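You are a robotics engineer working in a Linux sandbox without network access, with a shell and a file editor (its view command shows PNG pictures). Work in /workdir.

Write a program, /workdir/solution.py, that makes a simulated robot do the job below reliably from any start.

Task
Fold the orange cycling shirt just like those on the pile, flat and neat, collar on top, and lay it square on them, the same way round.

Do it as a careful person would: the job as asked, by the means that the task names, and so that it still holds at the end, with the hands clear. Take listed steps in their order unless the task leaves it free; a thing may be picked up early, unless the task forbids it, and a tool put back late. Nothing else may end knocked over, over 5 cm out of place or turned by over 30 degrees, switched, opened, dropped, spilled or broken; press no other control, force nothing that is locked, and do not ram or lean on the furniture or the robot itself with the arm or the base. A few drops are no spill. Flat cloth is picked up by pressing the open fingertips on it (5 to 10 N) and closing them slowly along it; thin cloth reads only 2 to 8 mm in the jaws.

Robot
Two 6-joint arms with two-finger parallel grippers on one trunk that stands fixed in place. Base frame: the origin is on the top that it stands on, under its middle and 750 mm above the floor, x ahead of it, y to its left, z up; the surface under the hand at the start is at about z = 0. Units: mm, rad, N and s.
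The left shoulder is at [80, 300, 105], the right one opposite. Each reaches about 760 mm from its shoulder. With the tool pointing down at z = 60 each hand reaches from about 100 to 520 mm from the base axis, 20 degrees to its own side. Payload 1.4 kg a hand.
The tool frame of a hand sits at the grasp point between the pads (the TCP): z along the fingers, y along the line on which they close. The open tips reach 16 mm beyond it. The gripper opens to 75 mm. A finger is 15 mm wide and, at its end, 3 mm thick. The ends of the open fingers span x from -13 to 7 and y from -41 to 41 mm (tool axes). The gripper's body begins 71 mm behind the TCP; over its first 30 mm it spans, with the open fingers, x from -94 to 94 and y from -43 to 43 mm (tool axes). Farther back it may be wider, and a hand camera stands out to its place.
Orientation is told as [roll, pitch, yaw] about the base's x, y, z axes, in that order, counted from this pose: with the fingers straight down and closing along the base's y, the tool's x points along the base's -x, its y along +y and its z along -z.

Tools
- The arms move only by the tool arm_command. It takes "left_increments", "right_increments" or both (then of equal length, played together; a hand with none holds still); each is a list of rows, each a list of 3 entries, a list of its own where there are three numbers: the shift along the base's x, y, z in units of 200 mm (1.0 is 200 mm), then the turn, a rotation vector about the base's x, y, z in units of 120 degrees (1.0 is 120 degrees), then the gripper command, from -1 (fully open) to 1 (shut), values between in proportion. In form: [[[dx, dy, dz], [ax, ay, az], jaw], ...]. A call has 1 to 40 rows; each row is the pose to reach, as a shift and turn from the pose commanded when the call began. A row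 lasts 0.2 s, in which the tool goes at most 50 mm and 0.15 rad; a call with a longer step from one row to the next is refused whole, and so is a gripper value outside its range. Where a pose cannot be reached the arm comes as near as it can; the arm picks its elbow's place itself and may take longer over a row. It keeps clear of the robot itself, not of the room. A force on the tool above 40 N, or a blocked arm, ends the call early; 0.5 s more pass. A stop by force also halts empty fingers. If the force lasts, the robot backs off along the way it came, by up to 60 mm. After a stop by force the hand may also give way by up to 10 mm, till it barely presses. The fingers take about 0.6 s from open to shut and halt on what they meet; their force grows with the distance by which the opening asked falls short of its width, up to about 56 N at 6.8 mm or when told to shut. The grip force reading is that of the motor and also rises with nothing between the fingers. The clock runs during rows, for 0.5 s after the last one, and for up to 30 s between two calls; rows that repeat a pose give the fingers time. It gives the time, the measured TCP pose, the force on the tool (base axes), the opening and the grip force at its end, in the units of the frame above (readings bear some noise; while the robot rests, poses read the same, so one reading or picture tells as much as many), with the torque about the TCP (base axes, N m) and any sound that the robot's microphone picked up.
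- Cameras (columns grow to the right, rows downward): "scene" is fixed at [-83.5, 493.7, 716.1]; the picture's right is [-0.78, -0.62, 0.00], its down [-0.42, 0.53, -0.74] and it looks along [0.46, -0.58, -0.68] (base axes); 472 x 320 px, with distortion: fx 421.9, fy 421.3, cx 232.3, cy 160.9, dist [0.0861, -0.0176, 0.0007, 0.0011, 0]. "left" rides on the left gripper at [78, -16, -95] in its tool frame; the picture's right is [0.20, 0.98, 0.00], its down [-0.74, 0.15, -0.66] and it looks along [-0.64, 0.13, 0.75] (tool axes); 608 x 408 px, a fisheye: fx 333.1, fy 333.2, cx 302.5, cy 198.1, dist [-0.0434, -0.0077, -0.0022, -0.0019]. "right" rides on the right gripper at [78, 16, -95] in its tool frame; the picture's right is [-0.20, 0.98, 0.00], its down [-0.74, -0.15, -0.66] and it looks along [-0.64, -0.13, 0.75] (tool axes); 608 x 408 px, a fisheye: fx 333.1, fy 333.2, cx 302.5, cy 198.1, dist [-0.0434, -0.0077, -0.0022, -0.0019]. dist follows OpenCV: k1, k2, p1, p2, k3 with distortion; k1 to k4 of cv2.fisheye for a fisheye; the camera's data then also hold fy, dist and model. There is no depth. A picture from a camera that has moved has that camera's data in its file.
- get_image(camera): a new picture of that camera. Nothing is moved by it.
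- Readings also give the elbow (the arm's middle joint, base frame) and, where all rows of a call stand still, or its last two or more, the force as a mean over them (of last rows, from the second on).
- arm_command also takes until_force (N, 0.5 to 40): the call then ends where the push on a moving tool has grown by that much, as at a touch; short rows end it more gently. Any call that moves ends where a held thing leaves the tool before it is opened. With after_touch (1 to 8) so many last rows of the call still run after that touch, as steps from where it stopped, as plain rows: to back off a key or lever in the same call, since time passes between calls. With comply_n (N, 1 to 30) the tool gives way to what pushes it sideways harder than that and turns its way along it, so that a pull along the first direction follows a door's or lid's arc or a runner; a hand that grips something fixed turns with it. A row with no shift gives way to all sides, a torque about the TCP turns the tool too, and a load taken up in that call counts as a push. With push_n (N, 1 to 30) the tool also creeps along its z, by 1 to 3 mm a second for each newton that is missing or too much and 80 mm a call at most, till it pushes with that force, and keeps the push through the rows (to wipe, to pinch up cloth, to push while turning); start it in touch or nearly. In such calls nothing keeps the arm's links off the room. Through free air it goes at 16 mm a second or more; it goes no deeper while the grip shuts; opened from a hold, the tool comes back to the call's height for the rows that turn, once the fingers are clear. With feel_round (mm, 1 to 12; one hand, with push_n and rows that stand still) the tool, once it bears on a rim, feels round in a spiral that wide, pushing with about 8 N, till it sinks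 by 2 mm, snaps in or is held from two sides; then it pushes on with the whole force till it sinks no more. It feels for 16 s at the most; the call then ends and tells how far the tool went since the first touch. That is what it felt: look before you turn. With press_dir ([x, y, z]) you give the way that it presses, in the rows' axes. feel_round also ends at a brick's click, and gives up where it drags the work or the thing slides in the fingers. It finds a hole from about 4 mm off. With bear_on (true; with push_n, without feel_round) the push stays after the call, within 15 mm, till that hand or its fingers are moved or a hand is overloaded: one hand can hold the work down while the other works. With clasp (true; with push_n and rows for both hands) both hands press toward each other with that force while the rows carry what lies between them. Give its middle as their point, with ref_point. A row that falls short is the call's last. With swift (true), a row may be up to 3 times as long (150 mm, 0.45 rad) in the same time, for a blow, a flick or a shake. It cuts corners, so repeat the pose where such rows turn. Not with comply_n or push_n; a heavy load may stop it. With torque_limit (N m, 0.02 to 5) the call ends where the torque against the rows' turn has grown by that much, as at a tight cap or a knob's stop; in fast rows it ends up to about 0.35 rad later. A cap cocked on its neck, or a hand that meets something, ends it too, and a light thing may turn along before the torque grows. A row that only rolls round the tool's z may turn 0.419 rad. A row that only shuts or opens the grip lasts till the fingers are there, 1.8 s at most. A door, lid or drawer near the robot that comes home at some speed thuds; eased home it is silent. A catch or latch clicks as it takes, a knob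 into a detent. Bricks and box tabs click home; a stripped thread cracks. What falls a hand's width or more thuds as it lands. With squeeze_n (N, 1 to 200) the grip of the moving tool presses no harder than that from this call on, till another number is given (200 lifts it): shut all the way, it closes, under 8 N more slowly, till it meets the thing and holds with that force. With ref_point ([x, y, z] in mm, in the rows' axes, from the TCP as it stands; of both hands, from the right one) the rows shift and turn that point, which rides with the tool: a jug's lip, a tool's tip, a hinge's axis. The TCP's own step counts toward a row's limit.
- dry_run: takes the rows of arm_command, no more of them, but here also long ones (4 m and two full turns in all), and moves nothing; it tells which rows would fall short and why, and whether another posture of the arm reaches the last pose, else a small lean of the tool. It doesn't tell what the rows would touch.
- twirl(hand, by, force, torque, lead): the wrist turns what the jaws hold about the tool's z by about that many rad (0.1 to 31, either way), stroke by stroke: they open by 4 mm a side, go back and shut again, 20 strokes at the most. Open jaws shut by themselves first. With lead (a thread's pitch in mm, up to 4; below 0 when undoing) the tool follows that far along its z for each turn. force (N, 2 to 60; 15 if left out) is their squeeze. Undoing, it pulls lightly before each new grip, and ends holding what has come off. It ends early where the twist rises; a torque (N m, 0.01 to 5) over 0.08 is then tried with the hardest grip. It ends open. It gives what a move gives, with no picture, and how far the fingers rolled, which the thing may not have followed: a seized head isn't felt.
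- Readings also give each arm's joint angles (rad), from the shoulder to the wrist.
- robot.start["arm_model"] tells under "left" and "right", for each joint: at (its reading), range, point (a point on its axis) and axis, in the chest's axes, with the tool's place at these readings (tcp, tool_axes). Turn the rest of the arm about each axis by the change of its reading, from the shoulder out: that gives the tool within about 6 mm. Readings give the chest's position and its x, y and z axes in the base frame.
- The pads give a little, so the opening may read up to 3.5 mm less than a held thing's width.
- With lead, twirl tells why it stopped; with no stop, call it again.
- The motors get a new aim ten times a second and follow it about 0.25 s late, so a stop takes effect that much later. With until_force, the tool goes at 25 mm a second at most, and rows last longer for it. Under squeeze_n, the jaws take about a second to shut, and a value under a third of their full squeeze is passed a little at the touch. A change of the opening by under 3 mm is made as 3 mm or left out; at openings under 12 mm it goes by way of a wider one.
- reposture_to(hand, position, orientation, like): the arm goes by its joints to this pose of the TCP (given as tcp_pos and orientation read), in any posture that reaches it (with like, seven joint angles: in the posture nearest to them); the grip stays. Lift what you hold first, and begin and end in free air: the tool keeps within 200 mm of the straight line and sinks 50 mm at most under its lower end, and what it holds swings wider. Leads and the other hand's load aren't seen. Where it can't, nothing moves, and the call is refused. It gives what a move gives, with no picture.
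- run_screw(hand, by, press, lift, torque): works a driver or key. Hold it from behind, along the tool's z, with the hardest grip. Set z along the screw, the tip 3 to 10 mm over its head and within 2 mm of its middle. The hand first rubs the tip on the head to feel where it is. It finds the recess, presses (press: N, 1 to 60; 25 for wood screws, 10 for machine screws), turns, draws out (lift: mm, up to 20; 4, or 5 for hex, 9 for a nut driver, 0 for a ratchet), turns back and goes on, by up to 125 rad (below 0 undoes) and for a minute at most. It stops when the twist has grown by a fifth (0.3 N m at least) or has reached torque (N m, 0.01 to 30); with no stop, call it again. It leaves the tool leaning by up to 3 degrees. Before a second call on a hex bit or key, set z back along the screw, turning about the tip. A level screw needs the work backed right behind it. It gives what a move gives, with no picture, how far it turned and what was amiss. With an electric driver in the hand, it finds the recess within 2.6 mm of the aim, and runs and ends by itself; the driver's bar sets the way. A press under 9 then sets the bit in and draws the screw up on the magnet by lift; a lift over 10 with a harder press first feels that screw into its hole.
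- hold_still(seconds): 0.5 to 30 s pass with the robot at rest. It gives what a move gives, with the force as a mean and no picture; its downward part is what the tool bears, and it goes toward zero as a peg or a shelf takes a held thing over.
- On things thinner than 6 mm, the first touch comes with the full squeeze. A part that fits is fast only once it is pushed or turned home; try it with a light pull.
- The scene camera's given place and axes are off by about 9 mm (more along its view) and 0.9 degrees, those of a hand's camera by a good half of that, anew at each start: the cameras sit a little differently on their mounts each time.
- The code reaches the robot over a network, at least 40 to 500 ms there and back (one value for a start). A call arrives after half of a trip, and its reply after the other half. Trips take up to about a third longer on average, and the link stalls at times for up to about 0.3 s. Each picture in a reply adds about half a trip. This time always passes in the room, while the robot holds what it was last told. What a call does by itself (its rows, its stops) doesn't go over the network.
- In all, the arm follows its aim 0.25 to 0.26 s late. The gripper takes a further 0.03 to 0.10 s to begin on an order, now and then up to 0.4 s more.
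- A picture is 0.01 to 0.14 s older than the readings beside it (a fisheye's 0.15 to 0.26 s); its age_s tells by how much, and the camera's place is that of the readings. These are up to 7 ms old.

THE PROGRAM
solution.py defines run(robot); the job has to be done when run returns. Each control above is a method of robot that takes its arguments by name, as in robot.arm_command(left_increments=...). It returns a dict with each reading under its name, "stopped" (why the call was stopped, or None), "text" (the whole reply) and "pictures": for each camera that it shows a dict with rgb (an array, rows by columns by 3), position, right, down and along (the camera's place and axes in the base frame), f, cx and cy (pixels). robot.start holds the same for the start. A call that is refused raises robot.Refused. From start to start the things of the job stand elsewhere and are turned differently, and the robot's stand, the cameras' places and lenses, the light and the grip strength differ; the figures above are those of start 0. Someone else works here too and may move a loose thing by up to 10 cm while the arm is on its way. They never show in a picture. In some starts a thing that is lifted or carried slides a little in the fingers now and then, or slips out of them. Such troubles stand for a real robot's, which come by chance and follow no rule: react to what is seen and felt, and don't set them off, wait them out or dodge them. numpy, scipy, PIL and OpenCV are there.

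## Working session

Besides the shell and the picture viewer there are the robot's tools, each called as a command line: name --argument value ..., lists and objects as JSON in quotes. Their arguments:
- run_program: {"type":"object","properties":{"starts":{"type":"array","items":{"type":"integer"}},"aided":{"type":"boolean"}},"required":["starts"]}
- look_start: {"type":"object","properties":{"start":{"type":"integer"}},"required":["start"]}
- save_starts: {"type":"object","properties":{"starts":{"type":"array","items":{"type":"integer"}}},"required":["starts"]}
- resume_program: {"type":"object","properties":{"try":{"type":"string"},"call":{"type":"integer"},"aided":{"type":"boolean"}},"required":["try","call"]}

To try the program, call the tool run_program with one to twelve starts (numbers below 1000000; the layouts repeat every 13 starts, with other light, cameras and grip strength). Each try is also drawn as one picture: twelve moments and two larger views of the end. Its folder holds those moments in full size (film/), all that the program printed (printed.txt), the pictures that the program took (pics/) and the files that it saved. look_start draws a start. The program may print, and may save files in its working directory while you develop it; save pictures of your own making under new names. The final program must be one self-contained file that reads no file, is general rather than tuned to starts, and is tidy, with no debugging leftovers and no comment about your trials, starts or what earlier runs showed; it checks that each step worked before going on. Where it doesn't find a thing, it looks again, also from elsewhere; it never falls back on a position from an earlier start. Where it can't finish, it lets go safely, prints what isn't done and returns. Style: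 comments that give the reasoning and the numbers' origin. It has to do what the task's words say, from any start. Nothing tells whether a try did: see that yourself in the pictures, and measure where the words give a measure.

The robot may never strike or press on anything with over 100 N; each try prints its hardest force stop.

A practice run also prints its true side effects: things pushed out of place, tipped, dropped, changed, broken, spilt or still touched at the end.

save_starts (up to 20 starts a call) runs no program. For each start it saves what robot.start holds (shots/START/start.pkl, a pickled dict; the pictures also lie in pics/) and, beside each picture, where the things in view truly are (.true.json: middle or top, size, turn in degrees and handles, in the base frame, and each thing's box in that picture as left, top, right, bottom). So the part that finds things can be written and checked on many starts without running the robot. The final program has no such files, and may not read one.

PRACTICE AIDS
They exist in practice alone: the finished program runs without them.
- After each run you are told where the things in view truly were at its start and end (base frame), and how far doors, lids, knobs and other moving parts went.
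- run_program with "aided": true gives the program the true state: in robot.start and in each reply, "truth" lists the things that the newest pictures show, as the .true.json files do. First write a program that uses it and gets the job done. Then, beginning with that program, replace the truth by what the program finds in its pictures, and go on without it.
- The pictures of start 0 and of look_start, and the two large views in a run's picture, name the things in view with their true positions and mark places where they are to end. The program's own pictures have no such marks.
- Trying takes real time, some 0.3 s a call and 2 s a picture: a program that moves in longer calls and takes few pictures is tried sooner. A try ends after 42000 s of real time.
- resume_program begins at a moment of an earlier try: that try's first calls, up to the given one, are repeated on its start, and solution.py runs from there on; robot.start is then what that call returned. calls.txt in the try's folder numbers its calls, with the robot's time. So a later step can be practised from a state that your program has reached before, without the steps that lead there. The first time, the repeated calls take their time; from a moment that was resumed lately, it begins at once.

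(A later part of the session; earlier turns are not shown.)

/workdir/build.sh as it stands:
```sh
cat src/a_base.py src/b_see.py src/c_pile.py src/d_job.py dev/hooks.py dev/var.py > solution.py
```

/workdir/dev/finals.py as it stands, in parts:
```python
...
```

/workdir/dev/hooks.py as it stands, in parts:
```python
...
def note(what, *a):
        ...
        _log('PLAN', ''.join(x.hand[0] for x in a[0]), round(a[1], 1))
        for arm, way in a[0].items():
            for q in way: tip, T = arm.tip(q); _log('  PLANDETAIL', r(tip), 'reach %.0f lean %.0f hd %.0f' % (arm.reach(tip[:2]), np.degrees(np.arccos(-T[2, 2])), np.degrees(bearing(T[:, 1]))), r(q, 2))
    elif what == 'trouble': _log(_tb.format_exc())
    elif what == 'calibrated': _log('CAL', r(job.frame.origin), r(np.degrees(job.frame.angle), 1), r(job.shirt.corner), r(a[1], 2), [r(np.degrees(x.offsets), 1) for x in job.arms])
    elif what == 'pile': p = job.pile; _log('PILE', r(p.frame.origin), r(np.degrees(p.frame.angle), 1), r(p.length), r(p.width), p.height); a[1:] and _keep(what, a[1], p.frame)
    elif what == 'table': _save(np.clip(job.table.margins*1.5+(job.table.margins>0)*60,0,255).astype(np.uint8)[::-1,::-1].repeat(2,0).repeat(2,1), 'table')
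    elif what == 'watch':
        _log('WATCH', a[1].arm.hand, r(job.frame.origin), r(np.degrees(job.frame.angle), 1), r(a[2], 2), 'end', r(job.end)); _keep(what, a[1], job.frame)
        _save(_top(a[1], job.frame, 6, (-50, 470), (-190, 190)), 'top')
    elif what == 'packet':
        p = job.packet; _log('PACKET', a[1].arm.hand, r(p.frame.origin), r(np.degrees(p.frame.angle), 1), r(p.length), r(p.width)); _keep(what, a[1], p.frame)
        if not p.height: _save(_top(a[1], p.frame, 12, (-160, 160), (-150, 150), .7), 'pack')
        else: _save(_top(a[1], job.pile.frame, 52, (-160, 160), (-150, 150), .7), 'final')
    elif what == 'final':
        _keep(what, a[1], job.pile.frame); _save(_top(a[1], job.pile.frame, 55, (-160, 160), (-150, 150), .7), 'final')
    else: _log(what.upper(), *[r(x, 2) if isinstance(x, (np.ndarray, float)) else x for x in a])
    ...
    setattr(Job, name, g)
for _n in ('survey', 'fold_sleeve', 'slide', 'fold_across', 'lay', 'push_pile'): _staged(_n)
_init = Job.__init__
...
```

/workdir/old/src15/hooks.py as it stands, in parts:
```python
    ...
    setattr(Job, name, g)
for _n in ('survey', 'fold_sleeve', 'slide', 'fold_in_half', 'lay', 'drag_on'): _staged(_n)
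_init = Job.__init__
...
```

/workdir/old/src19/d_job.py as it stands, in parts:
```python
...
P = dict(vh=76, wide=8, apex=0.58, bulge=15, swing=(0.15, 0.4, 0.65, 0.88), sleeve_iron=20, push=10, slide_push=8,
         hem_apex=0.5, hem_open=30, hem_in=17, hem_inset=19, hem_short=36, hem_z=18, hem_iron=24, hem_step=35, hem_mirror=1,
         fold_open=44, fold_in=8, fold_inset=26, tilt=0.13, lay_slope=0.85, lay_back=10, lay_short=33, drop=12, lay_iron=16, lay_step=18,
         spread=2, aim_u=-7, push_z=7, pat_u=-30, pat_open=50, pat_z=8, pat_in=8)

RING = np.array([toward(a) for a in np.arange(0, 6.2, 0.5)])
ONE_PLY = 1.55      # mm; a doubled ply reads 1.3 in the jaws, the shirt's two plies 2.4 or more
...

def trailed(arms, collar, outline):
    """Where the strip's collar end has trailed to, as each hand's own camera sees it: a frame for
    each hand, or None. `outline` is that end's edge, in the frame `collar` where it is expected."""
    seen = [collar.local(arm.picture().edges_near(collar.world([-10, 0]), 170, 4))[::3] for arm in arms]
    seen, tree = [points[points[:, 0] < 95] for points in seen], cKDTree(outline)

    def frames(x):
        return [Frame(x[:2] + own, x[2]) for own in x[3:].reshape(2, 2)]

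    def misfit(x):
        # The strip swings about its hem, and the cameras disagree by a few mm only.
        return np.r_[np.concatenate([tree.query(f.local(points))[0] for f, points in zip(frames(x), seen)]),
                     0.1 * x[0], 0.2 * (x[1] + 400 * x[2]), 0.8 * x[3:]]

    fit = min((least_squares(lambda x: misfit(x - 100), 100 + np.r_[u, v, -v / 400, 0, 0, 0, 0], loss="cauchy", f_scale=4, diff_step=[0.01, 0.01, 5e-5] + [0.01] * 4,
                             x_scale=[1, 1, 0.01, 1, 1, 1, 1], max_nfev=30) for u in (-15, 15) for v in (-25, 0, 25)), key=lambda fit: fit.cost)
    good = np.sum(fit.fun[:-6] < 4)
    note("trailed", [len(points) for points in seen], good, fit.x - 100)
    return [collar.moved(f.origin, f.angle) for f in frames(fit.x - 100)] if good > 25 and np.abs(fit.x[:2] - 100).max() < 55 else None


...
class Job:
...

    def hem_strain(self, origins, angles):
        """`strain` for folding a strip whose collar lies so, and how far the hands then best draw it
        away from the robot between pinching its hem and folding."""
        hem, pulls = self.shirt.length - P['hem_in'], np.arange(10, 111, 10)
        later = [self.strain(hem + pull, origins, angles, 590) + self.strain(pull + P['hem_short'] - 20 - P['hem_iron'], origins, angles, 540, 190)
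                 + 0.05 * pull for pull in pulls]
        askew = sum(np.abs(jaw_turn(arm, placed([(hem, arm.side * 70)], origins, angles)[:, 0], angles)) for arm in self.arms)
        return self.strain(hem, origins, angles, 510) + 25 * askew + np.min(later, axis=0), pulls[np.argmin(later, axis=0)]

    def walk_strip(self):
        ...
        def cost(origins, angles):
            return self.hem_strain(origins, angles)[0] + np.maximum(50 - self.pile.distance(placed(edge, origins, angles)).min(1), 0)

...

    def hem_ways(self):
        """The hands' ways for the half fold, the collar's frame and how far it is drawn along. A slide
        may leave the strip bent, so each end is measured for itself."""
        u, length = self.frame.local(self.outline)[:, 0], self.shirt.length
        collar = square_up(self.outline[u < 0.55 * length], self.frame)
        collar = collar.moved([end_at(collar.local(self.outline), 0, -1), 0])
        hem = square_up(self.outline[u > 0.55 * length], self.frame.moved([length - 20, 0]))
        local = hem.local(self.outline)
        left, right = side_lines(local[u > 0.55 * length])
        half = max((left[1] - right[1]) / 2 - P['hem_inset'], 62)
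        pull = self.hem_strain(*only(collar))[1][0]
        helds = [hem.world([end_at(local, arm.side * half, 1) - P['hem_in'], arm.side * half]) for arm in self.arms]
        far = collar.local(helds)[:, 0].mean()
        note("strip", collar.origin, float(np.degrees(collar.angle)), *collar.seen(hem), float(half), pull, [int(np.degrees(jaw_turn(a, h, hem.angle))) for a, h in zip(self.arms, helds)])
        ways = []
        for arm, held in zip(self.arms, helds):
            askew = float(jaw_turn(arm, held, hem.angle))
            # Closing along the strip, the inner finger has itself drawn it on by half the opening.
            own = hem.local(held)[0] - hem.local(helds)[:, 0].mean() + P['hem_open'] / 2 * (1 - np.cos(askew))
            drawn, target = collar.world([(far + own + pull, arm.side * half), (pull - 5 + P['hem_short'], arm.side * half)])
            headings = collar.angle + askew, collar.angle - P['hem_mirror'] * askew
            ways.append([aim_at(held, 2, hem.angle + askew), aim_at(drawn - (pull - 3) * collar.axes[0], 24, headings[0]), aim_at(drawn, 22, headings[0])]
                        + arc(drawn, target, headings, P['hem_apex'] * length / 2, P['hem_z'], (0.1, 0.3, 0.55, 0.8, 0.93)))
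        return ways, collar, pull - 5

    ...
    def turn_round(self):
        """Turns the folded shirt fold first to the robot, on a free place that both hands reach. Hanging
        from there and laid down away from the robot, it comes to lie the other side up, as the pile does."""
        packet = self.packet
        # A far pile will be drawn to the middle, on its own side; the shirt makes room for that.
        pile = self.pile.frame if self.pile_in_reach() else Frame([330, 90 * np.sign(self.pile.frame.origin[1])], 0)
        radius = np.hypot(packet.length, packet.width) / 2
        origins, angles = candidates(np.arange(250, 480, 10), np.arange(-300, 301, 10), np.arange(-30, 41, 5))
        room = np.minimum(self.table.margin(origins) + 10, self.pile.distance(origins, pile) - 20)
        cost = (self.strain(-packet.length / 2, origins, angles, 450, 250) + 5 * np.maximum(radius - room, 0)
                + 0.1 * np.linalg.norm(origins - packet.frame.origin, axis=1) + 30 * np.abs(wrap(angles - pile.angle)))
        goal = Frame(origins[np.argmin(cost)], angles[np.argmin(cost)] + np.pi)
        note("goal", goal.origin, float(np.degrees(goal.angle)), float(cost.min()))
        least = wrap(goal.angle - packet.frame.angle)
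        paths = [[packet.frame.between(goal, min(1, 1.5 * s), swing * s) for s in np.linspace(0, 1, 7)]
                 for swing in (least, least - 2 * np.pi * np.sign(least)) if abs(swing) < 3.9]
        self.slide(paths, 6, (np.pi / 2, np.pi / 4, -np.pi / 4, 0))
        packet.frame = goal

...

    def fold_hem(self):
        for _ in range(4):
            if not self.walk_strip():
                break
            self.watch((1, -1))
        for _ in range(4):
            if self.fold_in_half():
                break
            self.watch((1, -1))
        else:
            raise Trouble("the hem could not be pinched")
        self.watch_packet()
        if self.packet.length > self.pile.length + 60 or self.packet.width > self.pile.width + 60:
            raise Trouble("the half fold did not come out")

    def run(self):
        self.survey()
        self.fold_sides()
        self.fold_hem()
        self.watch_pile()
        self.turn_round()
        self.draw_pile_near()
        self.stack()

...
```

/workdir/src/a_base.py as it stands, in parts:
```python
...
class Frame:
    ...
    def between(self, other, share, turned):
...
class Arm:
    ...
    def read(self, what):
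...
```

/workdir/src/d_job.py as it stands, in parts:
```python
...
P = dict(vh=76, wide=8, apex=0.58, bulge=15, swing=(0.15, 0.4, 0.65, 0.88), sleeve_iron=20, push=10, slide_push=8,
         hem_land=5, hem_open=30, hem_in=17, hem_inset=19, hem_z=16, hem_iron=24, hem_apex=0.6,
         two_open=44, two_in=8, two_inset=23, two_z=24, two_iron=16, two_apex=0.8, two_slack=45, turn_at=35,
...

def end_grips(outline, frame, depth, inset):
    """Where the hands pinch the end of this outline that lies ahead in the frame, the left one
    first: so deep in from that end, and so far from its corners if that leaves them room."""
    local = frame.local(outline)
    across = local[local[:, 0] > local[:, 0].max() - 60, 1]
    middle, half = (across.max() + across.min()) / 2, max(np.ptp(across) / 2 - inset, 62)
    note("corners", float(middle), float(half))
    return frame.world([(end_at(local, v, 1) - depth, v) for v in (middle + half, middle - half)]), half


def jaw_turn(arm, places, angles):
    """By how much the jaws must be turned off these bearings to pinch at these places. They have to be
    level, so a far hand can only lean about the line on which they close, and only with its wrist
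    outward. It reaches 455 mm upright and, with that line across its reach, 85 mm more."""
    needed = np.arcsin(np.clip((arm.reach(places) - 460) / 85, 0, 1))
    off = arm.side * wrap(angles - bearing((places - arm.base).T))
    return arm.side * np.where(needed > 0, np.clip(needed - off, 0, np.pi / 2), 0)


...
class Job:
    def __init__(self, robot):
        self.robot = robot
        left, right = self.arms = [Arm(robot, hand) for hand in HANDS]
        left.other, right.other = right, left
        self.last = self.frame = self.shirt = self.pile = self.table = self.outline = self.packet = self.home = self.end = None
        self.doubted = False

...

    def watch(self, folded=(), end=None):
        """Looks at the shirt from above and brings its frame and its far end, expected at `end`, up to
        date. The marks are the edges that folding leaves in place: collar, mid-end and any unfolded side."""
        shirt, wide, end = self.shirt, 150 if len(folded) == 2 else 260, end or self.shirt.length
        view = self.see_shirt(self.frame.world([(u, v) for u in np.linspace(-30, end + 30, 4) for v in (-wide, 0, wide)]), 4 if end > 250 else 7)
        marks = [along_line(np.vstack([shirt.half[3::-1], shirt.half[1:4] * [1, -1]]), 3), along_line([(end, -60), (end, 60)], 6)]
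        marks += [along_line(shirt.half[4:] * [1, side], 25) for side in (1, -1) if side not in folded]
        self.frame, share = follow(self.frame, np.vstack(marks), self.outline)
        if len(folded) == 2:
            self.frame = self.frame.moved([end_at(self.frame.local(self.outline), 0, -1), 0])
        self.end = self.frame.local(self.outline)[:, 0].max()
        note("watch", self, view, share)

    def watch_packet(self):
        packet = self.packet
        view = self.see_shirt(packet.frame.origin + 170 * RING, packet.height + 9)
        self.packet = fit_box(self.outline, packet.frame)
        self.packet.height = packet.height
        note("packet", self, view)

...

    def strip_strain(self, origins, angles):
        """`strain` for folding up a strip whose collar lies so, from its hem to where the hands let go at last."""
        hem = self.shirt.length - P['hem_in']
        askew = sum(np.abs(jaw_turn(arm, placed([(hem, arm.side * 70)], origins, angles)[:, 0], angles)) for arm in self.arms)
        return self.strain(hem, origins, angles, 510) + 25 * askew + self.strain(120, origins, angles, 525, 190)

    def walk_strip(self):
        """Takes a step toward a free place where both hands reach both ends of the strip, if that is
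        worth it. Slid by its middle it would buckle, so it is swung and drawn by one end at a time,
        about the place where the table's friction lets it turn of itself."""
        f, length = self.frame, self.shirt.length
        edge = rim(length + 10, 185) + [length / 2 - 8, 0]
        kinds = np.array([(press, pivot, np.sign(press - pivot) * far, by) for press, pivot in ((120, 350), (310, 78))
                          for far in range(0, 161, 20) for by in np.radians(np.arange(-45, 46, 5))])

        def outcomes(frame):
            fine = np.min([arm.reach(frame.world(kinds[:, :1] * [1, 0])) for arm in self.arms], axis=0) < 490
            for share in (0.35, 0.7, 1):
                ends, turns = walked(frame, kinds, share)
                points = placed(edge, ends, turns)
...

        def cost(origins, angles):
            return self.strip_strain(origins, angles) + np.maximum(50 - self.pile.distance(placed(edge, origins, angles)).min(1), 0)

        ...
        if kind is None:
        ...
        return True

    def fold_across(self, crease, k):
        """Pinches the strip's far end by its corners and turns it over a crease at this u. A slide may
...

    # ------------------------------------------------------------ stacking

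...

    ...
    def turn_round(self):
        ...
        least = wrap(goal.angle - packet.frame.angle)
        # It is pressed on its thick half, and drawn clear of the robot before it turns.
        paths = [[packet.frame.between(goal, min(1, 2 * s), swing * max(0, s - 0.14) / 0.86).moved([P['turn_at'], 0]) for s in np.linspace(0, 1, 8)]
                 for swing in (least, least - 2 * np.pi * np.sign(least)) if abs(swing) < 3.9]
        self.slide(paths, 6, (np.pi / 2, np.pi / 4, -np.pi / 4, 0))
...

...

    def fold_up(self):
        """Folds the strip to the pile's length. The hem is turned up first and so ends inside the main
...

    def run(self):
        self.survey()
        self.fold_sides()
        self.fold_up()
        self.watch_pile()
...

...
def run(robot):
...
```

```bash
cd /workdir; cat > /tmp/merge.py <<'EOF'
import re
cur = open('old/src20/d_job.py').read()
old = open('old/src19/d_job.py').read()
def block(src, start, end):
    i = src.index(start); j = src.index(end, i + 1)
    return src[i:j]
def swap(start, end, ostart, oend):
    global cur
    cur = cur.replace(block(cur, start, end), block(old, ostart, oend))
cur = cur.replace(block(cur, "         hem_land=5,", "RING ="), """         hem_apex=0.5, hem_open=30, hem_in=17, hem_inset=19, hem_short=36, hem_z=18, hem_iron=24, hem_step=35, hem_mirror=1,
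         fold_open=44, fold_in=8, fold_inset=26, tilt=0.13, lay_slope=0.85, lay_back=10, lay_short=33, drop=12, lay_iron=16, lay_step=18,
         spread=2, aim_u=-7, push_z=5)

""")
cur = cur.replace("def end_grips(", block(old, "def trailed(", "def jaw_turn(") + "def end_grips(")
swap("    def watch(self", "    def watch_packet", "    def watch(self", "    def watch_packet")
swap("    def strip_strain", "    def walk_strip", "    def hem_strain", "    def walk_strip")
cur = cur.replace("self.strip_strain(origins, angles) +", "self.hem_strain(origins, angles)[0] +")
swap("    def fold_across", "    # ------------------------------------------------------------ stacking", "    def hem_ways", "    # ------------------------------------------------------------ stacking")
swap("    def fold_up", "    def run(self)", "    def fold_hem", "    def run(self)")
cur = cur.replace("self.fold_up()", "self.fold_hem()").replace(" = self.end = None", " = None")
cur = cur.replace(block(cur, "        # It is pressed on its thick half", "                 for swing in"), "        paths = [[packet.frame.between(goal, min(1, 1.5 * s), swing * s) for s in np.linspace(0, 1, 7)]\n")
open('src/d_job.py', 'w').write(cur)
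h = open('dev/hooks.py').read().replace("'fold_across'", "'fold_in_half'").replace(", 'end', r(job.end))", ")")
open('dev/hooks.py', 'w').write(h)
EOF
python3 /tmp/merge.py; diff src/d_job.py old/src19/d_job.py | head -150; cat dev/fake.py
```

```text
8c8
<          spread=2, aim_u=-7, push_z=5)
---
>          spread=2, aim_u=-7, push_z=7, pat_u=-30, pat_open=50, pat_z=8, pat_in=8)
62c62,63
<     depths = [[0, 0, arm.tip(q)[0][2] - arm.lowest(q) - 4] for arm, q in grips.items()]
---
>     # Leaning, the 20 mm wide tips touch with a corner.
>     depths = [[0, 0, 10 * abs(arm.tip(q)[1][2, 0]) - 4] for arm, q in grips.items()]
119,120d119
<         # If that way is barred too, the cloth is let down where it hangs.
<         move(through(shifted(aimed(ways), [0, 0, min(0, 75 - arm.tip()[0][2])])), 25, 0)
160,169d158
< def end_grips(outline, frame, depth, inset):
<     """Where the hands pinch the end of this outline that lies ahead in the frame, the left one
<     first: so deep in from that end, and so far from its corners if that leaves them room."""
<     local = frame.local(outline)
<     across = local[local[:, 0] > local[:, 0].max() - 60, 1]
<     middle, half = (across.max() + across.min()) / 2, max(np.ptp(across) / 2 - inset, 62)
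<     note("corners", float(middle), float(half))
<     return frame.world([(end_at(local, v, 1) - depth, v) for v in (middle + half, middle - half)]), half
< 
< 
416c405
<         self.doubted = all(shift is None for shift in shifts) and not self.doubted
---
>         self.doubted = any(shift is None for shift in shifts) and not self.doubted
570c559
<         kinds = np.array(list(itertools.product(np.arange(4) * np.pi / 2, np.r_[30:120:15, 120:400:30], np.arange(-3, 3.1, 1) / 1000)))
---
>         kinds = np.array(list(itertools.product(np.arange(4) * np.pi / 2, np.r_[20:120:20, 120:400:30], np.arange(-3, 3.1, 1) / 1000)))
586,587c575,576
<         """Pushes the pile by its lowest shirt's edge. The fingertips must stay under the bulge of that edge
<         and yet off the table, so they feel for the table first and are set right in height every 70 mm."""
---
>         """Pushes the pile by its lowest shirt's edge. Joint friction puts the fingertips up to 10 mm
>         too high or low, by the way they go, so their height is set right after every 120 mm."""
590c579
<         for share, gap in [(0, 30), (0, 12)] + [(s, 0) for s in np.linspace(0, 1, int(np.ceil(kind[1] / 70)) + 1)[1:]]:
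---
>         for share, gap in [(0, 30)] + [(s, 0) for s in np.linspace(0, 1, 2 * int(np.ceil(kind[1] / 120)) + 1)]:
593c582
<             way.append(aim_at(tip, 0, bearing(ahead) + np.pi / 2, 0.4 * ahead))
---
>             way.append(aim_at(tip, P['push_z'], bearing(ahead) + np.pi / 2, 0.4 * ahead))
595a585
>         pile.frame = frames[-1]
598,607c588,592
<         first = step_of(ways, 0)
<         hover(shifted(first, [0, 0, 25]), 74)
<         move(through(pressing(shifted(first, set_down(first), True), 6)), 16, touching=True)
<         height = np.clip(arm.lowest(), -10, 12) + P['push_z']
<         move(through(shifted(first, [0, 0, height + 12], True)), 16)
<         lift = height
<         for q, frame in zip(postures[1:], frames[1:]):
<             pile.frame = frame
<             stopped = move(through(shifted({arm: q}, [0, 0, lift + arm.tip(q)[0][2] - arm.lowest(q)], True)), 18, touching=True)
<             if stopped or np.linalg.norm((arm.tip()[0] - arm.tip(q)[0])[:2]) > 25:
---
>         hover(shifted(step_of(ways, 0), [0, 0, 20]), 74)
>         lift = 0
>         for i in range(1, len(way), 2):
>             pile.frame = frames[i]
>             if move(through(*(shifted({arm: q}, [0, 0, lift], True) for q in postures[i - 1:i + 1])), 20, touching=True):
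609,612c594,595
<             note("pushing", float(height), float(arm.lowest()), float(lift))
<             # A force from below tells that the tips scrape, whatever their height reads.
<             lift += 3 if arm.read("wrist_force")[2] > 5 else np.clip(0.7 * (height - arm.lowest()), -4, 4)
<         back = shifted({arm: arm.posture()}, at(-25 * ahead, 8))
---
>             lift = np.clip(lift + P['push_z'] - arm.tip()[0][2], -8, 8)
>         back = shifted(aimed(ways), at(-25 * ahead, 5))
637c620
<             kind = None if away(*only(self.pile.frame))[0] < 26 else self.best_push(away, None if stacked else self.packet)
---
>             kind = None if away(*only(self.pile.frame))[0] < 24 else self.best_push(away, None if stacked else self.packet)
672c655,660
<         corners, half = end_grips(self.outline, packet.frame, P['fold_in'], P['fold_inset'])
---
>         local = packet.frame.local(self.outline)
>         near_end = local[local[:, 0] > packet.length / 2 - 60, 1]
>         middle, half = (near_end.max() + near_end.min()) / 2, max(np.ptp(near_end) / 2 - P['fold_inset'], 60)
>         corners = np.array([(end_at(local, v, 1) - P['fold_in'], v) for v in (middle + half, middle - half)])
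>         note("corners", corners.ravel())
>         corners = packet.frame.world(corners)
711a700,713
>     def pat_sides(self):
>         """Hanging, the two halves shift sideways on each other. Both hands pat them flush with the pile."""
>         pile, f = self.pile, self.pile.frame
>         ways = self.two_hands([[aim_at(f.world([P['pat_u'], arm.side * (pile.width / 2 + 10 + gap)]), pile.height - P['pat_z'], f.angle)
>                                 for gap in (34, -P['pat_in'])] for arm in self.arms])
>         apart = step_of(ways, 0)
>         hover(apart, P['pat_open'])
>         move(through(apart), 25)
>         # The hands are set right in height before they close in.
>         lifts = [[0, 0, np.clip(arm.tip(q)[0][2] - arm.tip()[0][2], -8, 8)] for arm, q in apart.items()]
>         move(through(shifted(step_of(ways, 1), lifts, True)), 10, touching=True)
>         note("laid", *ways)
>         move(through(shifted(apart, lifts), shifted(apart, [0, 0, 90])), 25)
> 
721c723,726
<         self.misfit()
---
>         if self.misfit() < 35:
>             self.pat_sides()
>             self.watch_packet()
>             self.misfit()
"""A stand-in robot: ideal arms, and flat drawings of ideal folds. Catches crashes and unreachable rows."""
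import pickle,json,sys,time,os
os.makedirs('/tmp/fk',exist_ok=True); src=open('/workdir/solution.py').read()
exec(open('/workdir/dev/lib.py').read())
os.chdir('/tmp/fk')
class Fake:
    class Refused(Exception): pass
    def __init__(s,i,G):
        s.G=G
        s.start=pickle.load(open(f'/workdir/shots/{i}/start.pkl','rb'))
        s.start['truth']=t=json.load(open(f'/workdir/shots/{i}/pics/000_scene.true.json'))['things']
        c=np.array(t[0]['own_corners'])[:,:2]; n=np.array(t[0]['neck'][:2])
        s.frame=G['Frame'](n,G['bearing']((c[0]+c[1])/2-n)); s.pile=G['Frame'](t[1]['centre'][:2],np.radians(t[1]['yaw']-90))
        s.r={k:v for k,v in s.start.items() if k!='arm_model'}
        s.k={h:Kin(s.start,h) for h in('left','right')}
        s.c={h:[np.array(s.r[h+'_tcp_pos']),rpy(s.r[h+'_orientation'])] for h in s.k}
        s.q={h:s.k[h].q0.copy() for h in s.k}; s.pinches=0; s.cam={}
        for h in s.k:
            p=s.start['pictures'][h]; R=s.c[h][1]; s.cam[h]=(cam_axes(p)@R,R.T@(p['position']-s.c[h][0]))
        for h in s.k: s.start['pictures'][h]=s.get_image(h)['pictures'][h]
    def arm_command(s,left_increments=None,right_increments=None,swift=False,push_n=None,**kw):
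        s.r=dict(s.r); n=0; tr={}
        for h,rows in(('left',left_increments),('right',right_increments)):
            if not rows: continue
            assert len(rows)<=40; n=len(rows)
            p0,Q0=s.c[h]; pl,Ql=p0,Q0
            for d,a,j in rows:
                p=p0+200*np.array(d); Q=rotv(np.array(a)*2*np.pi/3)@Q0; m=3 if swift else 1
                assert np.linalg.norm(p-pl)<=50*m and np.linalg.norm(logr(Q@Ql.T))<=.15*m,('step',p-pl,logr(Q@Ql.T))
                assert -1<=j<=1
                q,e=s.k[h].ik(p,Q,s.q[h],margin=0)
                if e>1: print('   !!! unreachable',h,np.round(p),round(e,1),np.round(q,2))
                if swift and p[2]<30: print('   !!! low swift',h,np.round(p))
                s.q[h]=q; pl,Ql=p,Q; tr.setdefault(h,[]).append(q)
            
            s.c[h]=[p,Q]
            s.r[h+'_tcp_pos']=list(p); s.r[h+'_orientation']=list(Rot.from_matrix(Q@R0).as_euler('xyz'))
            s.r[h+'_joint angles']=list(np.insert(s.q[h],2,0)); s.r[h+'_finger_gap']=max(2.5,(1-j)*37.5)
            s.r[h+'_wrist_force']=[0,0,6.0 if push_n else 0]; s.r['stopped']=None
        if '_S' in s.G and s.G['_S']['job']:
            J=s.G['_S']['job'].arms; gl=(np.zeros(3),0,np.zeros(3))
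            for i in range(n):
                sp=[a.misfit(tr[a.hand][i] if a.hand in tr else s.q[a.hand],gl,0)[1] for a in J]
                g=(np.linalg.norm(sp[0][:,None]-sp[1],axis=-1)-J[0].RADII[:,None]-J[0].RADII).min()
                if g<18: print('   !!! arms close',round(g),s.G['_S']['job'].stage,i,n,swift)
        s.r['time']+=.2*n+.8+(1 if push_n else 0)
        return s.r
    def dry_run(s,**k): return {'text':'x'}
    def hold_still(s,seconds): return s.r
    def get_image(s,camera):
        s.r['time']+=.4; G=s.G
        pic=dict(s.start['pictures'][camera])
        if camera!='scene':
            p,R=s.c[camera]; A=s.cam[camera][0]@R.T
            pic.update(position=p+R@s.cam[camera][1],right=A[0],down=A[1],along=A[2])
            im=np.full((408,608,3),50,np.uint8)
            def draw(fr,poly,z,col):
                P=fr.world(G['along_line'](np.vstack([poly,poly[:1]]),5))
                cv2.fillPoly(im,[np.round(project0(pic,np.c_[P,np.full(len(P),z)])*8).astype(np.int32)],col,cv2.LINE_AA,3)
            yy,xx=np.mgrid[:408,:608]; d=G['unproject'](pic,np.c_[xx.ravel(),yy.ravel()][::1].astype(float))@A if not hasattr(s,'ray'+camera) else getattr(s,'ray'+camera)@A
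            setattr(s,'ray'+camera,d@A.T); X=pic['position'][:2]+d[:,:2]*(-pic['position'][2]/np.minimum(d[:,2:],-.01))
            ok=(X[:,0]<545)&(X[:,0]>-100) if s.frame.origin[1]>-200 else (X.sum(1)<600)&(X[:,0]-X[:,1]<1100)
            for b in ((0,0),(60,300),(60,-300)): ok&=np.hypot(*(X-b).T)>(45 if b[1]==0 else 70)
            im[ok.reshape(408,608)]=215
            cut=G['Shirt'].CUT; k=s.pinches
            def half(sl,co,L=433): return cut if not sl else np.vstack([cut[:5],[(5,92)]+([(L,80)] if co else [(300,97),(433,100)])])
            def both(a,b): return np.vstack([a[::-1],b[1:]*[1,-1]])
            pk=both(half(1,1,208),half(1,1,208))
            job=G['_S']['job'] if '_S' in G else None
            draw(job.pile.frame if job and job.table else s.pile,pk-[96,0],32,(60,130,200))
            log=open('log.txt').read() if os.path.exists('log.txt') else ''
            fr=job.frame if job and job.frame and 'fold_sleeve' in log else s.frame
            k=log.count('GAP fold_sleeve'); c=0; k=min(k,2) if k!=1 or True else k
            if job and job.packet: draw(job.packet.frame,pk-[96,0],job.packet.height+9,(235,120,50))
            elif log.count('GAP fold_across'): L=(318,208)[min(log.count('GAP fold_across'),2)-1]; draw(fr,both(half(1,1,L),half(1,1,L)),4,(235,120,50))
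            else: draw(fr,both(half(k>0,c>0),half(k>1,c>1)),3,(235,120,50))
            pic['rgb']=im
        return {'pictures':{camera:pic},'truth':s.start['truth'],'stopped':None,'text':'taken'}
for i in map(int,sys.argv[1:]):
    os.system('rm -f /tmp/fk/*'); G={}; exec(compile(src,'solution.py','exec'),G)
    t=time.process_time(); f=Fake(i,G); G['run'](f)
    L=open('log.txt').read().split('\n') if os.path.exists('log.txt') else []
    print('start',i,'sim %.0f cpu %.1f'%(f.r['time'],time.process_time()-t),' '.join(l[5:].replace(' ','') if l.startswith('PLAN') else l for l in L if l.startswith(('PLAN ','GOAL','STEPS','STRIP','TRAILED','LAYSTRAIN'))))
```

```bash
cd /workdir; grep -v PLANDETAIL runs/019_start14/log.txt | cut -c1-170 | sed -n '/== fold_in_half/,$p' | head -130; python3 dev/finals.py 019 13,14,15,16,17,18,20,22,23,24 0.75 5 0; ls runs | grep 019
```

```text
== fold_in_half
STRIP [90.8 37.7] -1.16 [415.59  -5.94] -0.01 73.98 60 [1, -7]
PLAN lr 21.4
 t=74.5 r n=5 tip [507. -50. 103.] err [-0.  2. -9.] lean 25 hd 172 F [-2.3 -0.3 -3.4] gap 30.1 q [ 0.5  0.8  0.8  1.3  1.3 -0.9] sw  
 t=76.2 l n=5 tip [508.  99. 111.] err [-3.  0. -1.] lean 15 hd -173 F [-0.5 -0.9  0.4] gap 30.1 q [0.3 0.7 1.  1.3 1.4 2. ] sw  
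 t=77.3 l n=2 tip [511.  97.  63.] err [-1. -0.  6.] lean 13 hd -173 F [ 3.1 -0.8  1. ] gap 30.1 q [0.3 0.7 1.  1.3 1.4 2. ]   
 t=77.3 r n=2 tip [506. -50.  61.] err [-1.  1.  4.] lean 21 hd 172 F [-2.3 -0.8 -0.4] gap 30.1 q [ 0.5  0.9  0.8  1.3  1.3 -0.9]   
INPLACE left 104 [-5.94 -5.06] 1.02
INPLACE right 47 [-3.36  3.04] 0.85
 t=79.4 l n=1 tip [506.  96.  35.] err [0. 2. 0.] lean 14 hd -173 F [ 3.  -0.7  1.2] gap 30.1 q [0.3 0.7 1.2 1.2 1.3 2. ]   
 t=79.4 r n=1 tip [506. -49.  39.] err [ 1. -1.  5.] lean 19 hd 173 F [-0.1 -1.8  0.9] gap 30.1 q [ 0.5  0.9  0.7  1.3  1.3 -0.9]   
 t=80.7 l n=3 tip [507.  94.   6.] err [1. 0. 5.] lean 14 hd -173 F [2.3 0.2 0.9] gap 30.1 q [0.3 0.8 1.2 1.  1.3 2. ]   
 t=80.7 r n=3 tip [506. -48.   7.] err [1. 0. 6.] lean 17 hd 174 F [1.9 0.5 4.6] gap 30.1 q [ 0.5  1.   0.8  1.2  1.3 -0.9]   
 t=85.3 l n=18 tip [499.  97.  -1.] err [ 15. -15.  37.] lean 13 hd -173 F [-0.6 -0.4  8.4] gap 4.3 q [0.3 0.8 1.2 1.1 1.4 2. ]   
 t=85.3 r n=18 tip [498. -49.   3.] err [12. 12. 38.] lean 16 hd 174 F [-5.3 -2.7  7.3] gap 2.8 q [ 0.5  1.   0.8  1.2  1.3 -0.9]   
 t=87.3 l n=6 tip [503.  94.  16.] err [ -3.   1. -10.] lean 14 hd -173 F [-3.   0.3 -2.5] gap 4.0 q [0.3 0.8 1.2 1.1 1.3 2. ]   
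 t=87.3 r n=6 tip [503. -49.  24.] err [-2.  0. -2.] lean 17 hd 174 F [-3.2 -2.5 -1.6] gap 2.8 q [ 0.5  1.   0.8  1.3  1.3 -0.9]   
GAP fold_in_half 4.0 2.8
 t=88.8 l n=4 tip [562.  96.  24.] err [-3. -1.  2.] lean 14 hd -177 F [-8.1  0.9 -0.5] gap 4.0 q [0.3 0.9 0.9 1.1 1.4 1.9]   
 t=88.8 r n=4 tip [561. -40.  27.] err [-4.  3.  5.] lean 23 hd 173 F [-7.8 -2.8 -1.5] gap 2.8 q [ 0.5  1.   0.8  1.   1.5 -1. ]   
 t=91.7 l n=11 tip [264. 109.  78.] err [ 3.  1. -1.] lean 24 hd 179 F [4.2 0.2 1.4] gap 4.0 q [0.4 0.2 1.8 1.4 1.3 2. ]   
 t=91.7 r n=11 tip [259. -39.  78.] err [ 2.  0. -1.] lean 9 hd -177 F [1.9 1.6 0.7] gap 2.8 q [ 0.9  0.3  1.6  1.2  1.4 -0.7]   
TRAILED [77, 117] 163 [-0.63  4.71 -0.02  0.13 -2.65 -0.81  1.26]
 t=94.5 l n=6 tip [189. 110.  18.] err [ 5. -1.  0.] lean 25 hd 173 F [ 1.5 -0.7  0.4] gap 4.0 q [ 0.5 -0.   2.3  1.   1.2  2. ]   
 t=94.5 r n=6 tip [181. -31.  20.] err [3. 1. 2.] lean 5 hd -174 F [1.5 3.1 1.8] gap 2.8 q [ 1.2  0.2  2.   0.9  1.6 -0.5]   
 t=96.5 l n=5 tip [144. 116.  29.] err [-1.  3. -3.] lean 29 hd 171 F [-1.5 -0.4 -0.7] gap 18.0 q [ 0.6 -0.1  2.4  1.1  1.1  2. ]   
 t=96.5 r n=5 tip [140. -33.  28.] err [ 1. -2. -4.] lean 4 hd -174 F [ 0.5 -0.3 -1.6] gap 17.7 q [ 1.3  0.2  2.   1.   1.5 -0.4]   
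 t=98.3 l n=4 tip [145. 130. 118.] err [-1. -1. -2.] lean 28 hd 163 F [ 1.  -1.6 -0.2] gap 18.0 q [ 0.5 -0.3  2.2  1.5  1.1  1.7]   
 t=98.3 r n=4 tip [137. -49. 117.] err [-1. -0. -4.] lean 9 hd -174 F [-0.2 -0.7 -1.9] gap 17.7 q [ 1.3 -0.   1.8  1.2  1.5 -0.4]   
 t=100.0 l n=5 tip [323. 442. 218.] err [ 2. -0. -1.] lean 25 hd 119 F [-1.2 -1.9 -2.6] gap 18.0 q [-0.5 -0.1  1.5  1.3  1.6  0. ] sw  
 t=102.3 r n=8 tip [309.  41. 361.] err [-1. -2.  1.] lean 43 hd 39 F [-1.4 -1.3 -2.4] gap 0.0 q [0.7 0.2 0.8 1.4 1.2 1.6] sw  
PACKET right [241.  37.] 0.4 234.0 175.0
 t=104.3 r n=5 tip [ 352. -363.  220.] err [ 1. -1.  0.] lean 25 hd 78 F [ 2.2 -0.3  1.7] gap 0.0 q [-0.2 -0.1  1.5  1.3  1.6 -0. ] sw  
 t=106.7 l n=8 tip [329. 549. 413.] err [ 1. -1. -2.] lean 49 hd -100 F [ 0.  -0.6 -2.8] gap 0.0 q [-1.  -0.   0.9  1.4  1.3  1.9] sw  
PILE [292. 498.] 10.8 222.0 178.0 42.0
LAYSTRAIN [529.]
GOAL [ 390. -170.] 180.0 54.47
== slide
PLAN r 0.0
 t=116.6 l n=8 tip [321. 443. 220.] err [1. 0. 0.] lean 25 hd 119 F [0.4 1.4 1.1] gap 0.0 q [-0.5 -0.1  1.5  1.3  1.6  0. ] sw  
 t=118.6 r n=6 tip [239.  39. 115.] err [-3.  2. -0.] lean 3 hd -179 F [-1.3 -1.2 -0.8] gap 73.8 q [ 1.1  0.5  1.1  1.4  1.6 -0.4] sw  
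 t=119.7 r n=2 tip [240.  39.  66.] err [-2.  1.  5.] lean 1 hd -179 F [-0.3  0.7  0.9] gap 73.8 q [ 1.1  0.6  1.2  1.3  1.6 -0.5]   
 t=121.2 r n=4 tip [240.  40.  12.] err [-1.  3. 10.] lean 1 hd -179 F [-0.1  2.3  5.5] gap 73.8 q [ 1.1  0.6  1.4  1.1  1.6 -0.5]   
 t=128.4 r n=32 tip [ 384. -171.    7.] err [ 6.  9. 14.] lean 2 hd 1 F [2.  1.6 6.5] gap 73.8 q [0.3 0.3 1.8 1.  1.6 1.8]   
 t=129.3 r n=1 tip [ 385. -170.    7.] err [ 1.  8. 14.] lean 2 hd 0 F [-3.4 -1.   3.8] gap 73.8 q [0.3 0.3 1.8 1.  1.6 1.8]   
 t=131.3 r n=6 tip [ 383. -170.  111.] err [-1. -0. -6.] lean 3 hd 0 F [ 0.7  0.1 -2.4] gap 73.8 q [0.3 0.3 1.5 1.4 1.6 1.8]   
 t=133.0 r n=5 tip [ 353. -359.  219.] err [ 2.  3. -1.] lean 25 hd 78 F [-0.7  0.3 -0.8] gap 73.8 q [-0.2 -0.1  1.5  1.3  1.6  0. ] sw  
 t=135.3 l n=8 tip [283. 541. 437.] err [ 2.  0. -1.] lean 52 hd -92 F [ 1.5 -0.1 -1.4] gap 0.0 q [-1.  -0.1  0.9  1.4  1.5  1.9] sw  
PILE [292. 497.] 10.7 222.0 178.0 42.0
LAYSTRAIN [526.23]
STEPS 526.23 45.1
== push_pile
GOAL [  3. 120.   0.] [314.02 379.01] 10.7
PLAN l 4.5
 t=138.2 l n=5 tip [270. 626. 136.] err [ 3.  2. -1.] lean 9 hd -166 F [ 0.1 -0.3  1. ] gap 74.1 q [-1.1  0.5  1.1  1.5  1.4  0.7] sw  
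 t=139.3 l n=2 tip [268. 624.  86.] err [0. 1. 4.] lean 7 hd -166 F [-0.4  0.   0.5] gap 74.1 q [-1.1  0.6  1.1  1.5  1.5  0.7]   
 t=141.3 l n=6 tip [271. 597.   3.] err [-2.  2. -5.] lean 22 hd -169 F [0.4 0.4 0.1] gap 74.1 q [-1.1  0.9  1.1  1.4  1.4  0.6]   
 t=143.6 l n=8 tip [294. 481.   8.] err [-2.  5. -4.] lean 21 hd -170 F [1.3 3.5 0.6] gap 74.1 q [-0.9  0.5  1.7  1.2  1.3  0.8]   
 t=145.4 l n=5 tip [290. 500. 121.] err [-1.  0. -6.] lean 18 hd -169 F [ 0.5  0.  -1.8] gap 74.1 q [-1.   0.3  1.5  1.5  1.3  0.7]   
 t=147.1 l n=5 tip [353. 430. 446.] err [-2.  0.  0.] lean 54 hd -115 F [0.2 0.8 2.1] gap 0.0 q [-0.7 -0.2  1.   1.4  1.3  1.9] sw  
PILE [312. 382.] 15.7 222.0 178.0 42.0
LAYSTRAIN [331.24]
STEPS 331.24 21.5
== push_pile
GOAL [  3. 300.  -1.] [349.21  85.76] -1.51
PLAN l 0.0
 t=150.2 l n=5 tip [287. 509. 139.] err [3. 1. 2.] lean 18 hd -164 F [1.  0.3 0.6] gap 74.1 q [-1.   0.3  1.5  1.5  1.3  0.8] sw  
 t=151.3 l n=2 tip [283. 509.  85.] err [-0.  1.  3.] lean 22 hd -164 F [ 0.1 -1.3  0.2] gap 74.1 q [-1.   0.4  1.5  1.5  1.3  0.8]   
 t=153.2 l n=6 tip [289. 482.   4.] err [-2.  3. -3.] lean 22 hd -165 F [1.1 3.9 0.4] gap 74.1 q [-1.   0.5  1.8  1.1  1.3  0.9]   
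 t=155.1 l n=6 tip [323. 389.   8.] err [-1.  6. -3.] lean 21 hd -170 F [1.2 4.  1.5] gap 74.1 q [-0.7  0.3  2.   1.   1.2  1.1]   
 t=157.0 l n=6 tip [349. 290.  11.] err [3. 5. 2.] lean 21 hd -175 F [1.8 2.9 1.8] gap 74.1 q [-0.3  0.2  2.1  0.9  1.2  1.3]   
 t=158.9 l n=6 tip [361. 187.  12.] err [2. 3. 7.] lean 22 hd 179 F [-1.7  2.   3.1] gap 74.1 q [0.  0.2 2.1 0.8 1.2 1.6]   
 t=160.7 l n=5 tip [358. 208. 117.] err [-1. -2. -3.] lean 22 hd 178 F [-1.1 -1.4 -1.7] gap 74.1 q [-0.   0.1  1.8  1.3  1.2  1.5]   
 t=162.2 l n=4 tip [391. 129. 405.] err [ 1. -2. -2.] lean 47 hd -170 F [-2.4  1.4 -5. ] gap 0.0 q [ 0.3 -0.   0.9  1.4  1.5  2. ] sw  
PILE [350.  90.] 4.0 222.0 178.0 42.0
LAYSTRAIN [0.]
 t=164.2 l n=5 tip [319. 444. 218.] err [-1.  1. -1.] lean 25 hd 119 F [1.7 1.2 2.6] gap 0.0 q [-0.5 -0.1  1.5  1.3  1.6 -0. ] sw  
 t=166.2 r n=6 tip [ 426. -232.  408.] err [ 1. -2.  1.] lean 47 hd -27 F [-1.3  1.  -2.7] gap 0.0 q [0.  0.  0.9 1.4 1.5 1.9] sw  
PACKET right [ 394. -164.] 184.6 234.0 172.0
== lay
CORNERS [103.8   63.25 109.69 -62.17]
PLAN lr 17.1
 t=175.0 r n=11 tip [ 296. -237.  113.] err [ 1. -1.  1.] lean 22 hd -174 F [ 1.8 -0.9  1.1] gap 44.3 q [ 0.2 -0.3  2.1  1.2  1.2 -1.5] sw  
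 t=177.1 l n=7 tip [ 274. -110.  112.] err [-5.  1.  0.] lean 28 hd 7 F [-1.6  2.4 -1.4] gap 44.6 q [ 1.1  0.4  1.4  0.9  1.5 -0.4] sw  
 t=178.2 l n=2 tip [ 278. -113.   64.] err [-2. -2.  6.] lean 24 hd 7 F [ 0.  -0.1  1.9] gap 44.6 q [ 1.1  0.5  1.4  0.8  1.5 -0.4]   
 t=178.2 r n=2 tip [ 297. -236.   61.] err [ 1. -1.  4.] lean 21 hd -174 F [-2.5  0.2  0.6] gap 44.3 q [ 0.2 -0.2  2.2  1.   1.2 -1.5]   
INPLACE left 94 [-1.49 -3.12] 1.16
INPLACE right 6
 t=180.3 l n=3 tip [276. -96. 113.] err [-2. -2. -8.] lean 26 hd 7 F [-0.5 -0.7 -0.9] gap 44.6 q [ 1.1  0.4  1.4  0.9  1.5 -0.4]   
 t=180.3 r n=3 tip [ 296. -249.  117.] err [-1.  2. -4.] lean 22 hd -173 F [-0.5  0.6 -1.1] gap 44.3 q [ 0.1 -0.3  2.1  1.2  1.3 -1.5]   
FAILED lay
 t=182.2 r n=6 tip [ 351. -359.  220.] err [1. 3. 0.] lean 25 hd 79 F [-1.5  0.4 -2.3] gap 44.3 q [-0.2 -0.1  1.5  1.3  1.6  0. ] sw  
 t=184.7 l n=9 tip [403. 149. 404.] err [ 3. -1. -2.] lean 47 hd -166 F [1.6 0.4 0.9] gap 0.0 q [0.3 0.  0.9 1.4 1.5 1.9] sw  
PILE [351.  89.] 4.1 222.0 178.0 42.0
 t=186.8 l n=5 tip [321. 443. 222.] err [-0.  0.  2.] lean 25 hd 119 F [2.4 0.1 1.1] gap 0.0 q [-0.5 -0.1  1.5  1.3  1.6 -0. ] sw  
 t=188.7 r n=6 tip [ 426. -231.  407.] err [ 1. -1.  1.] lean 47 hd -27 F [ 0.9 -1.   0.4] gap 0.0 q [0.  0.  0.9 1.4 1.5 1.9] sw  
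PACKET right [ 394. -164.] 184.6 234.0 172.0
== lay
CORNERS [104.02  63.59 109.94 -61.95]
PLAN lr 16.3
 t=197.5 r n=11 tip [ 296. -238.  113.] err [ 1. -2.  0.] lean 22 hd -174 F [2.2 0.  0.8] gap 44.3 q [ 0.2 -0.3  2.1  1.2  1.2 -1.5] sw  
 t=199.6 l n=7 tip [ 278. -112.  112.] err [-2. -0.  0.] lean 28 hd 8 F [-2.   4.  -1.7] gap 44.3 q [ 1.1  0.4  1.3  0.9  1.5 -0.4] sw  
 t=200.7 l n=2 tip [ 280. -113.   63.] err [-0. -2.  6.] lean 24 hd 8 F [0.1 1.1 1. ] gap 44.3 q [ 1.1  0.5  1.4  0.8  1.5 -0.4]   
 t=200.7 r n=2 tip [ 298. -236.   60.] err [ 2. -1.  3.] lean 21 hd -174 F [-0.3 -0.2  0.4] gap 44.3 q [ 0.2 -0.2  2.2  1.   1.2 -1.5]   
INPLACE left 77 [-1.73 -3.36] 0.92
INPLACE right 7
 t=202.5 l n=1 tip [ 279. -114.   41.] err [ 1. -1.  6.] lean 24 hd 7 F [ 0.9 -3.1  1.1] gap 44.3 q [ 1.1  0.5  1.5  0.7  1.5 -0.4]   
 t=202.5 r n=1 tip [ 296. -236.   37.] err [ 2. -0.  3.] lean 21 hd -174 F [ 0.8 -0.8  1.9] gap 44.3 q [ 0.2 -0.2  2.3  0.9  1.2 -1.5]   
 t=203.8 l n=3 tip [ 279. -115.   11.] err [ 1. -2.  9.] lean 24 hd 7 F [ 0.6 -1.4  3.1] gap 44.3 q [ 1.1  0.6  1.5  0.6  1.5 -0.4]   
 t=203.8 r n=3 tip [ 298. -235.    8.] err [4. 1. 7.] lean 22 hd -173 F [-1.5 -1.4  3.7] gap 44.3 q [ 0.2 -0.2  2.4  0.8  1.2 -1.5]   
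 t=208.0 l n=17 tip [ 280. -113.   10.] err [ 20. -30.  36.] lean 23 hd 7 F [ 1.2 -2.2 10.9] gap 6.2 q [ 1.1  0.6  1.5  0.7  1.6 -0.4]   
 t=208.0 r n=17 tip [ 302. -235.    8.] err [30.  9. 18.] lean 22 hd -173 F [2.3 0.8 8.3] gap 7.4 q [ 0.2 -0.2  2.4  0.8  1.2 -1.5]   
 t=210.3 l n=5 tip [ 280. -113.   22.] err [ 2. -1. -4.] lean 23 hd 7 F [ 1.4 -1.5 -0.6] gap 5.3 q [ 1.1  0.5  1.5  0.7  1.6 -0.4]   
 t=210.3 r n=5 tip [ 293. -234.   24.] err [-0.  1. -2.] lean 22 hd -173 F [-0.2  0.8 -1.2] gap 7.1 q [ 0.2 -0.2  2.3  0.9  1.2 -1.5]   
GAP lay 5.3 7.1
 t=213.8 l n=11 tip [ 336. -106.  266.] err [-2. -4. -5.] lean 43 hd 7 F [ 2.7 -4.7  3.2] gap 5.3 q [ 1.   0.4  0.8  1.1  1.5 -0.5]   
 t=213.8 r n=11 tip [ 352. -229.  269.] err [-3.  1. -2.] lean 30 hd -172 F [-2.   0.1 -2.8] gap 6.8 q [ 0.2 -0.2  1.4  1.5  1.3 -1.5]   
 t=217.5 l n=15 tip [214. 138. 272.] err [ 0. -6.  1.] lean 34 hd 2 F [0.1 0.4 0.3] gap 5.0 q [ 1.1 -0.4  1.6  1.4  1.8 -0.6]   
 t=217.5 r n=15 tip [222.  16. 270.] err [-0.  0. -1.] lean 32 hd -174 F [-1.4 -2.7 -4.8] gap 6.8 q [ 1.   0.1  1.1  1.4  1.3 -0.6]   
 t=222.7 l n=22 tip [423. 158.  61.] err [-2. -1.  6.] lean 18 hd 4 F [-4.   0.4  0.2] gap 5.0 q [ 0.3  0.4  1.6  1.1  1.3 -1.1]   
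 t=222.7 r n=22 tip [428.  33.  62.] err [-6.  3.  8.] lean 21 hd -176 F [-8.3 -3.8 -1. ] gap 6.8 q [ 0.7  0.8  1.   1.2  1.3 -0.9]   
 t=224.7 l n=5 tip [452. 160.  64.] err [-4. -2. -5.] lean 19 hd 4 F [-2.9  0.3 -1.5] gap 33.5 q [ 0.3  0.4  1.5  1.1  1.3 -1.2]   
 t=224.7 r n=5 tip [461.  35.  69.] err [-3.  2.  1.] lean 23 hd -176 F [1.  0.8 0.1] gap 33.8 q [ 0.7  0.8  0.9  1.1  1.3 -1. ]   
 t=226.1 l n=2 tip [453. 176. 114.] err [-1. -2. -6.] lean 21 hd 4 F [ 0.9  0.4 -0.1] gap 33.5 q [ 0.3  0.4  1.4  1.2  1.3 -1.2]   
 t=226.1 r n=2 tip [465.  18. 112.] err [-2.  2. -8.] lean 25 hd -176 F [6.4 4.  2.1] gap 33.8 q [ 0.6  0.7  0.8  1.2  1.3 -1. ]   
 t=228.2 r n=6 tip [ 353. -362.  219.] err [ 2.  1. -0.] lean 25 hd 78 F [ 2.1 -0.8  3.9] gap 33.8 q [-0.2 -0.1  1.5  1.3  1.6 -0. ] sw  
 t=230.9 l n=10 tip [393. 131. 403.] err [ 2.  0. -2.] lean 46 hd -170 F [-0.6  1.8 -5.4] gap 0.0 q [0.3 0.  0.9 1.4 1.5 1.9] sw  
PACKET left [346.  94.] 2.6 248.0 188.0
MISFIT [-11. -20.   5.   8.] [-0.  0. -3.  4. 22.  0.] [-5.59  4.82] -0.03
== pat_sides
(692, 1620, 3)
019_start13
019_start14
019_start15
019_start16
019_start17
019_start18
019_start19
019_start20
019_start22
019_start23
019_start24
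019_start25
```

```bash
cd /workdir; cat dev/finals.py; ls runs/015*/v*lay_apexS.jpg runs/016*/v*lay_apexS.jpg runs/017*/v*lay_apexS.jpg runs/018*/v*lay_apexS.jpg runs/019*/v*lay_apexS.jpg 2>/dev/null | head -40
```

```text
exec(open('/workdir/dev/viz.py').read())
# usage: finals.py run starts scale cols indices(comma)
ims=[]; r=sys.argv[1]
for s in sys.argv[2].split(','):
    fs=sorted(glob.glob(f'/workdir/runs/{r}_start{s}/v*final.jpg'))
    for idx in map(int,sys.argv[5].split(',')):
        if idx>=len(fs) or not fs: im=np.zeros((458,429,3),np.uint8)
        else:
            im=cv2.imread(fs[idx])
            c=lambda u,v:(int((v+150)/.7),int((u+160)/.7))
            cv2.rectangle(im,c(-114.5,-94.5),c(114.5,94.5),(0,255,0),1)
        ims.append(lab(cv2.resize(im,None,fx=float(sys.argv[3]),fy=float(sys.argv[3]),interpolation=cv2.INTER_AREA),f'{s}:{idx}'))
m=tile(ims,int(sys.argv[4])); cv2.imwrite('/workdir/dev/m.png',m); print(m.shape)
runs/015_start0/v10_lay_apexS.jpg
runs/015_start0/v12_lay_apexS.jpg
runs/015_start1/v08_lay_apexS.jpg
runs/015_start1/v10_lay_apexS.jpg
runs/015_start10/v10_lay_apexS.jpg
runs/015_start10/v12_lay_apexS.jpg
runs/015_start12/v10_lay_apexS.jpg
runs/015_start12/v12_lay_apexS.jpg
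runs/015_start2/v08_lay_apexS.jpg
runs/015_start2/v10_lay_apexS.jpg
runs/015_start4/v10_lay_apexS.jpg
runs/015_start4/v12_lay_apexS.jpg
runs/015_start5/v09_lay_apexS.jpg
runs/015_start5/v11_lay_apexS.jpg
runs/015_start7/v10_lay_apexS.jpg
runs/015_start7/v12_lay_apexS.jpg
runs/015_start9/v08_lay_apexS.jpg
runs/015_start9/v10_lay_apexS.jpg
runs/016_start0/v18_lay_apexS.jpg
runs/016_start1/v18_lay_apexS.jpg
runs/016_start1/v27_lay_apexS.jpg
runs/016_start10/v19_lay_apexS.jpg
runs/016_start11/v23_lay_apexS.jpg
runs/016_start2/v18_lay_apexS.jpg
runs/016_start2/v27_lay_apexS.jpg
runs/016_start3/v18_lay_apexS.jpg
runs/016_start5/v19_lay_apexS.jpg
runs/016_start6/v20_lay_apexS.jpg
runs/016_start8/v18_lay_apexS.jpg
runs/016_start8/v27_lay_apexS.jpg
runs/016_start9/v18_lay_apexS.jpg
```

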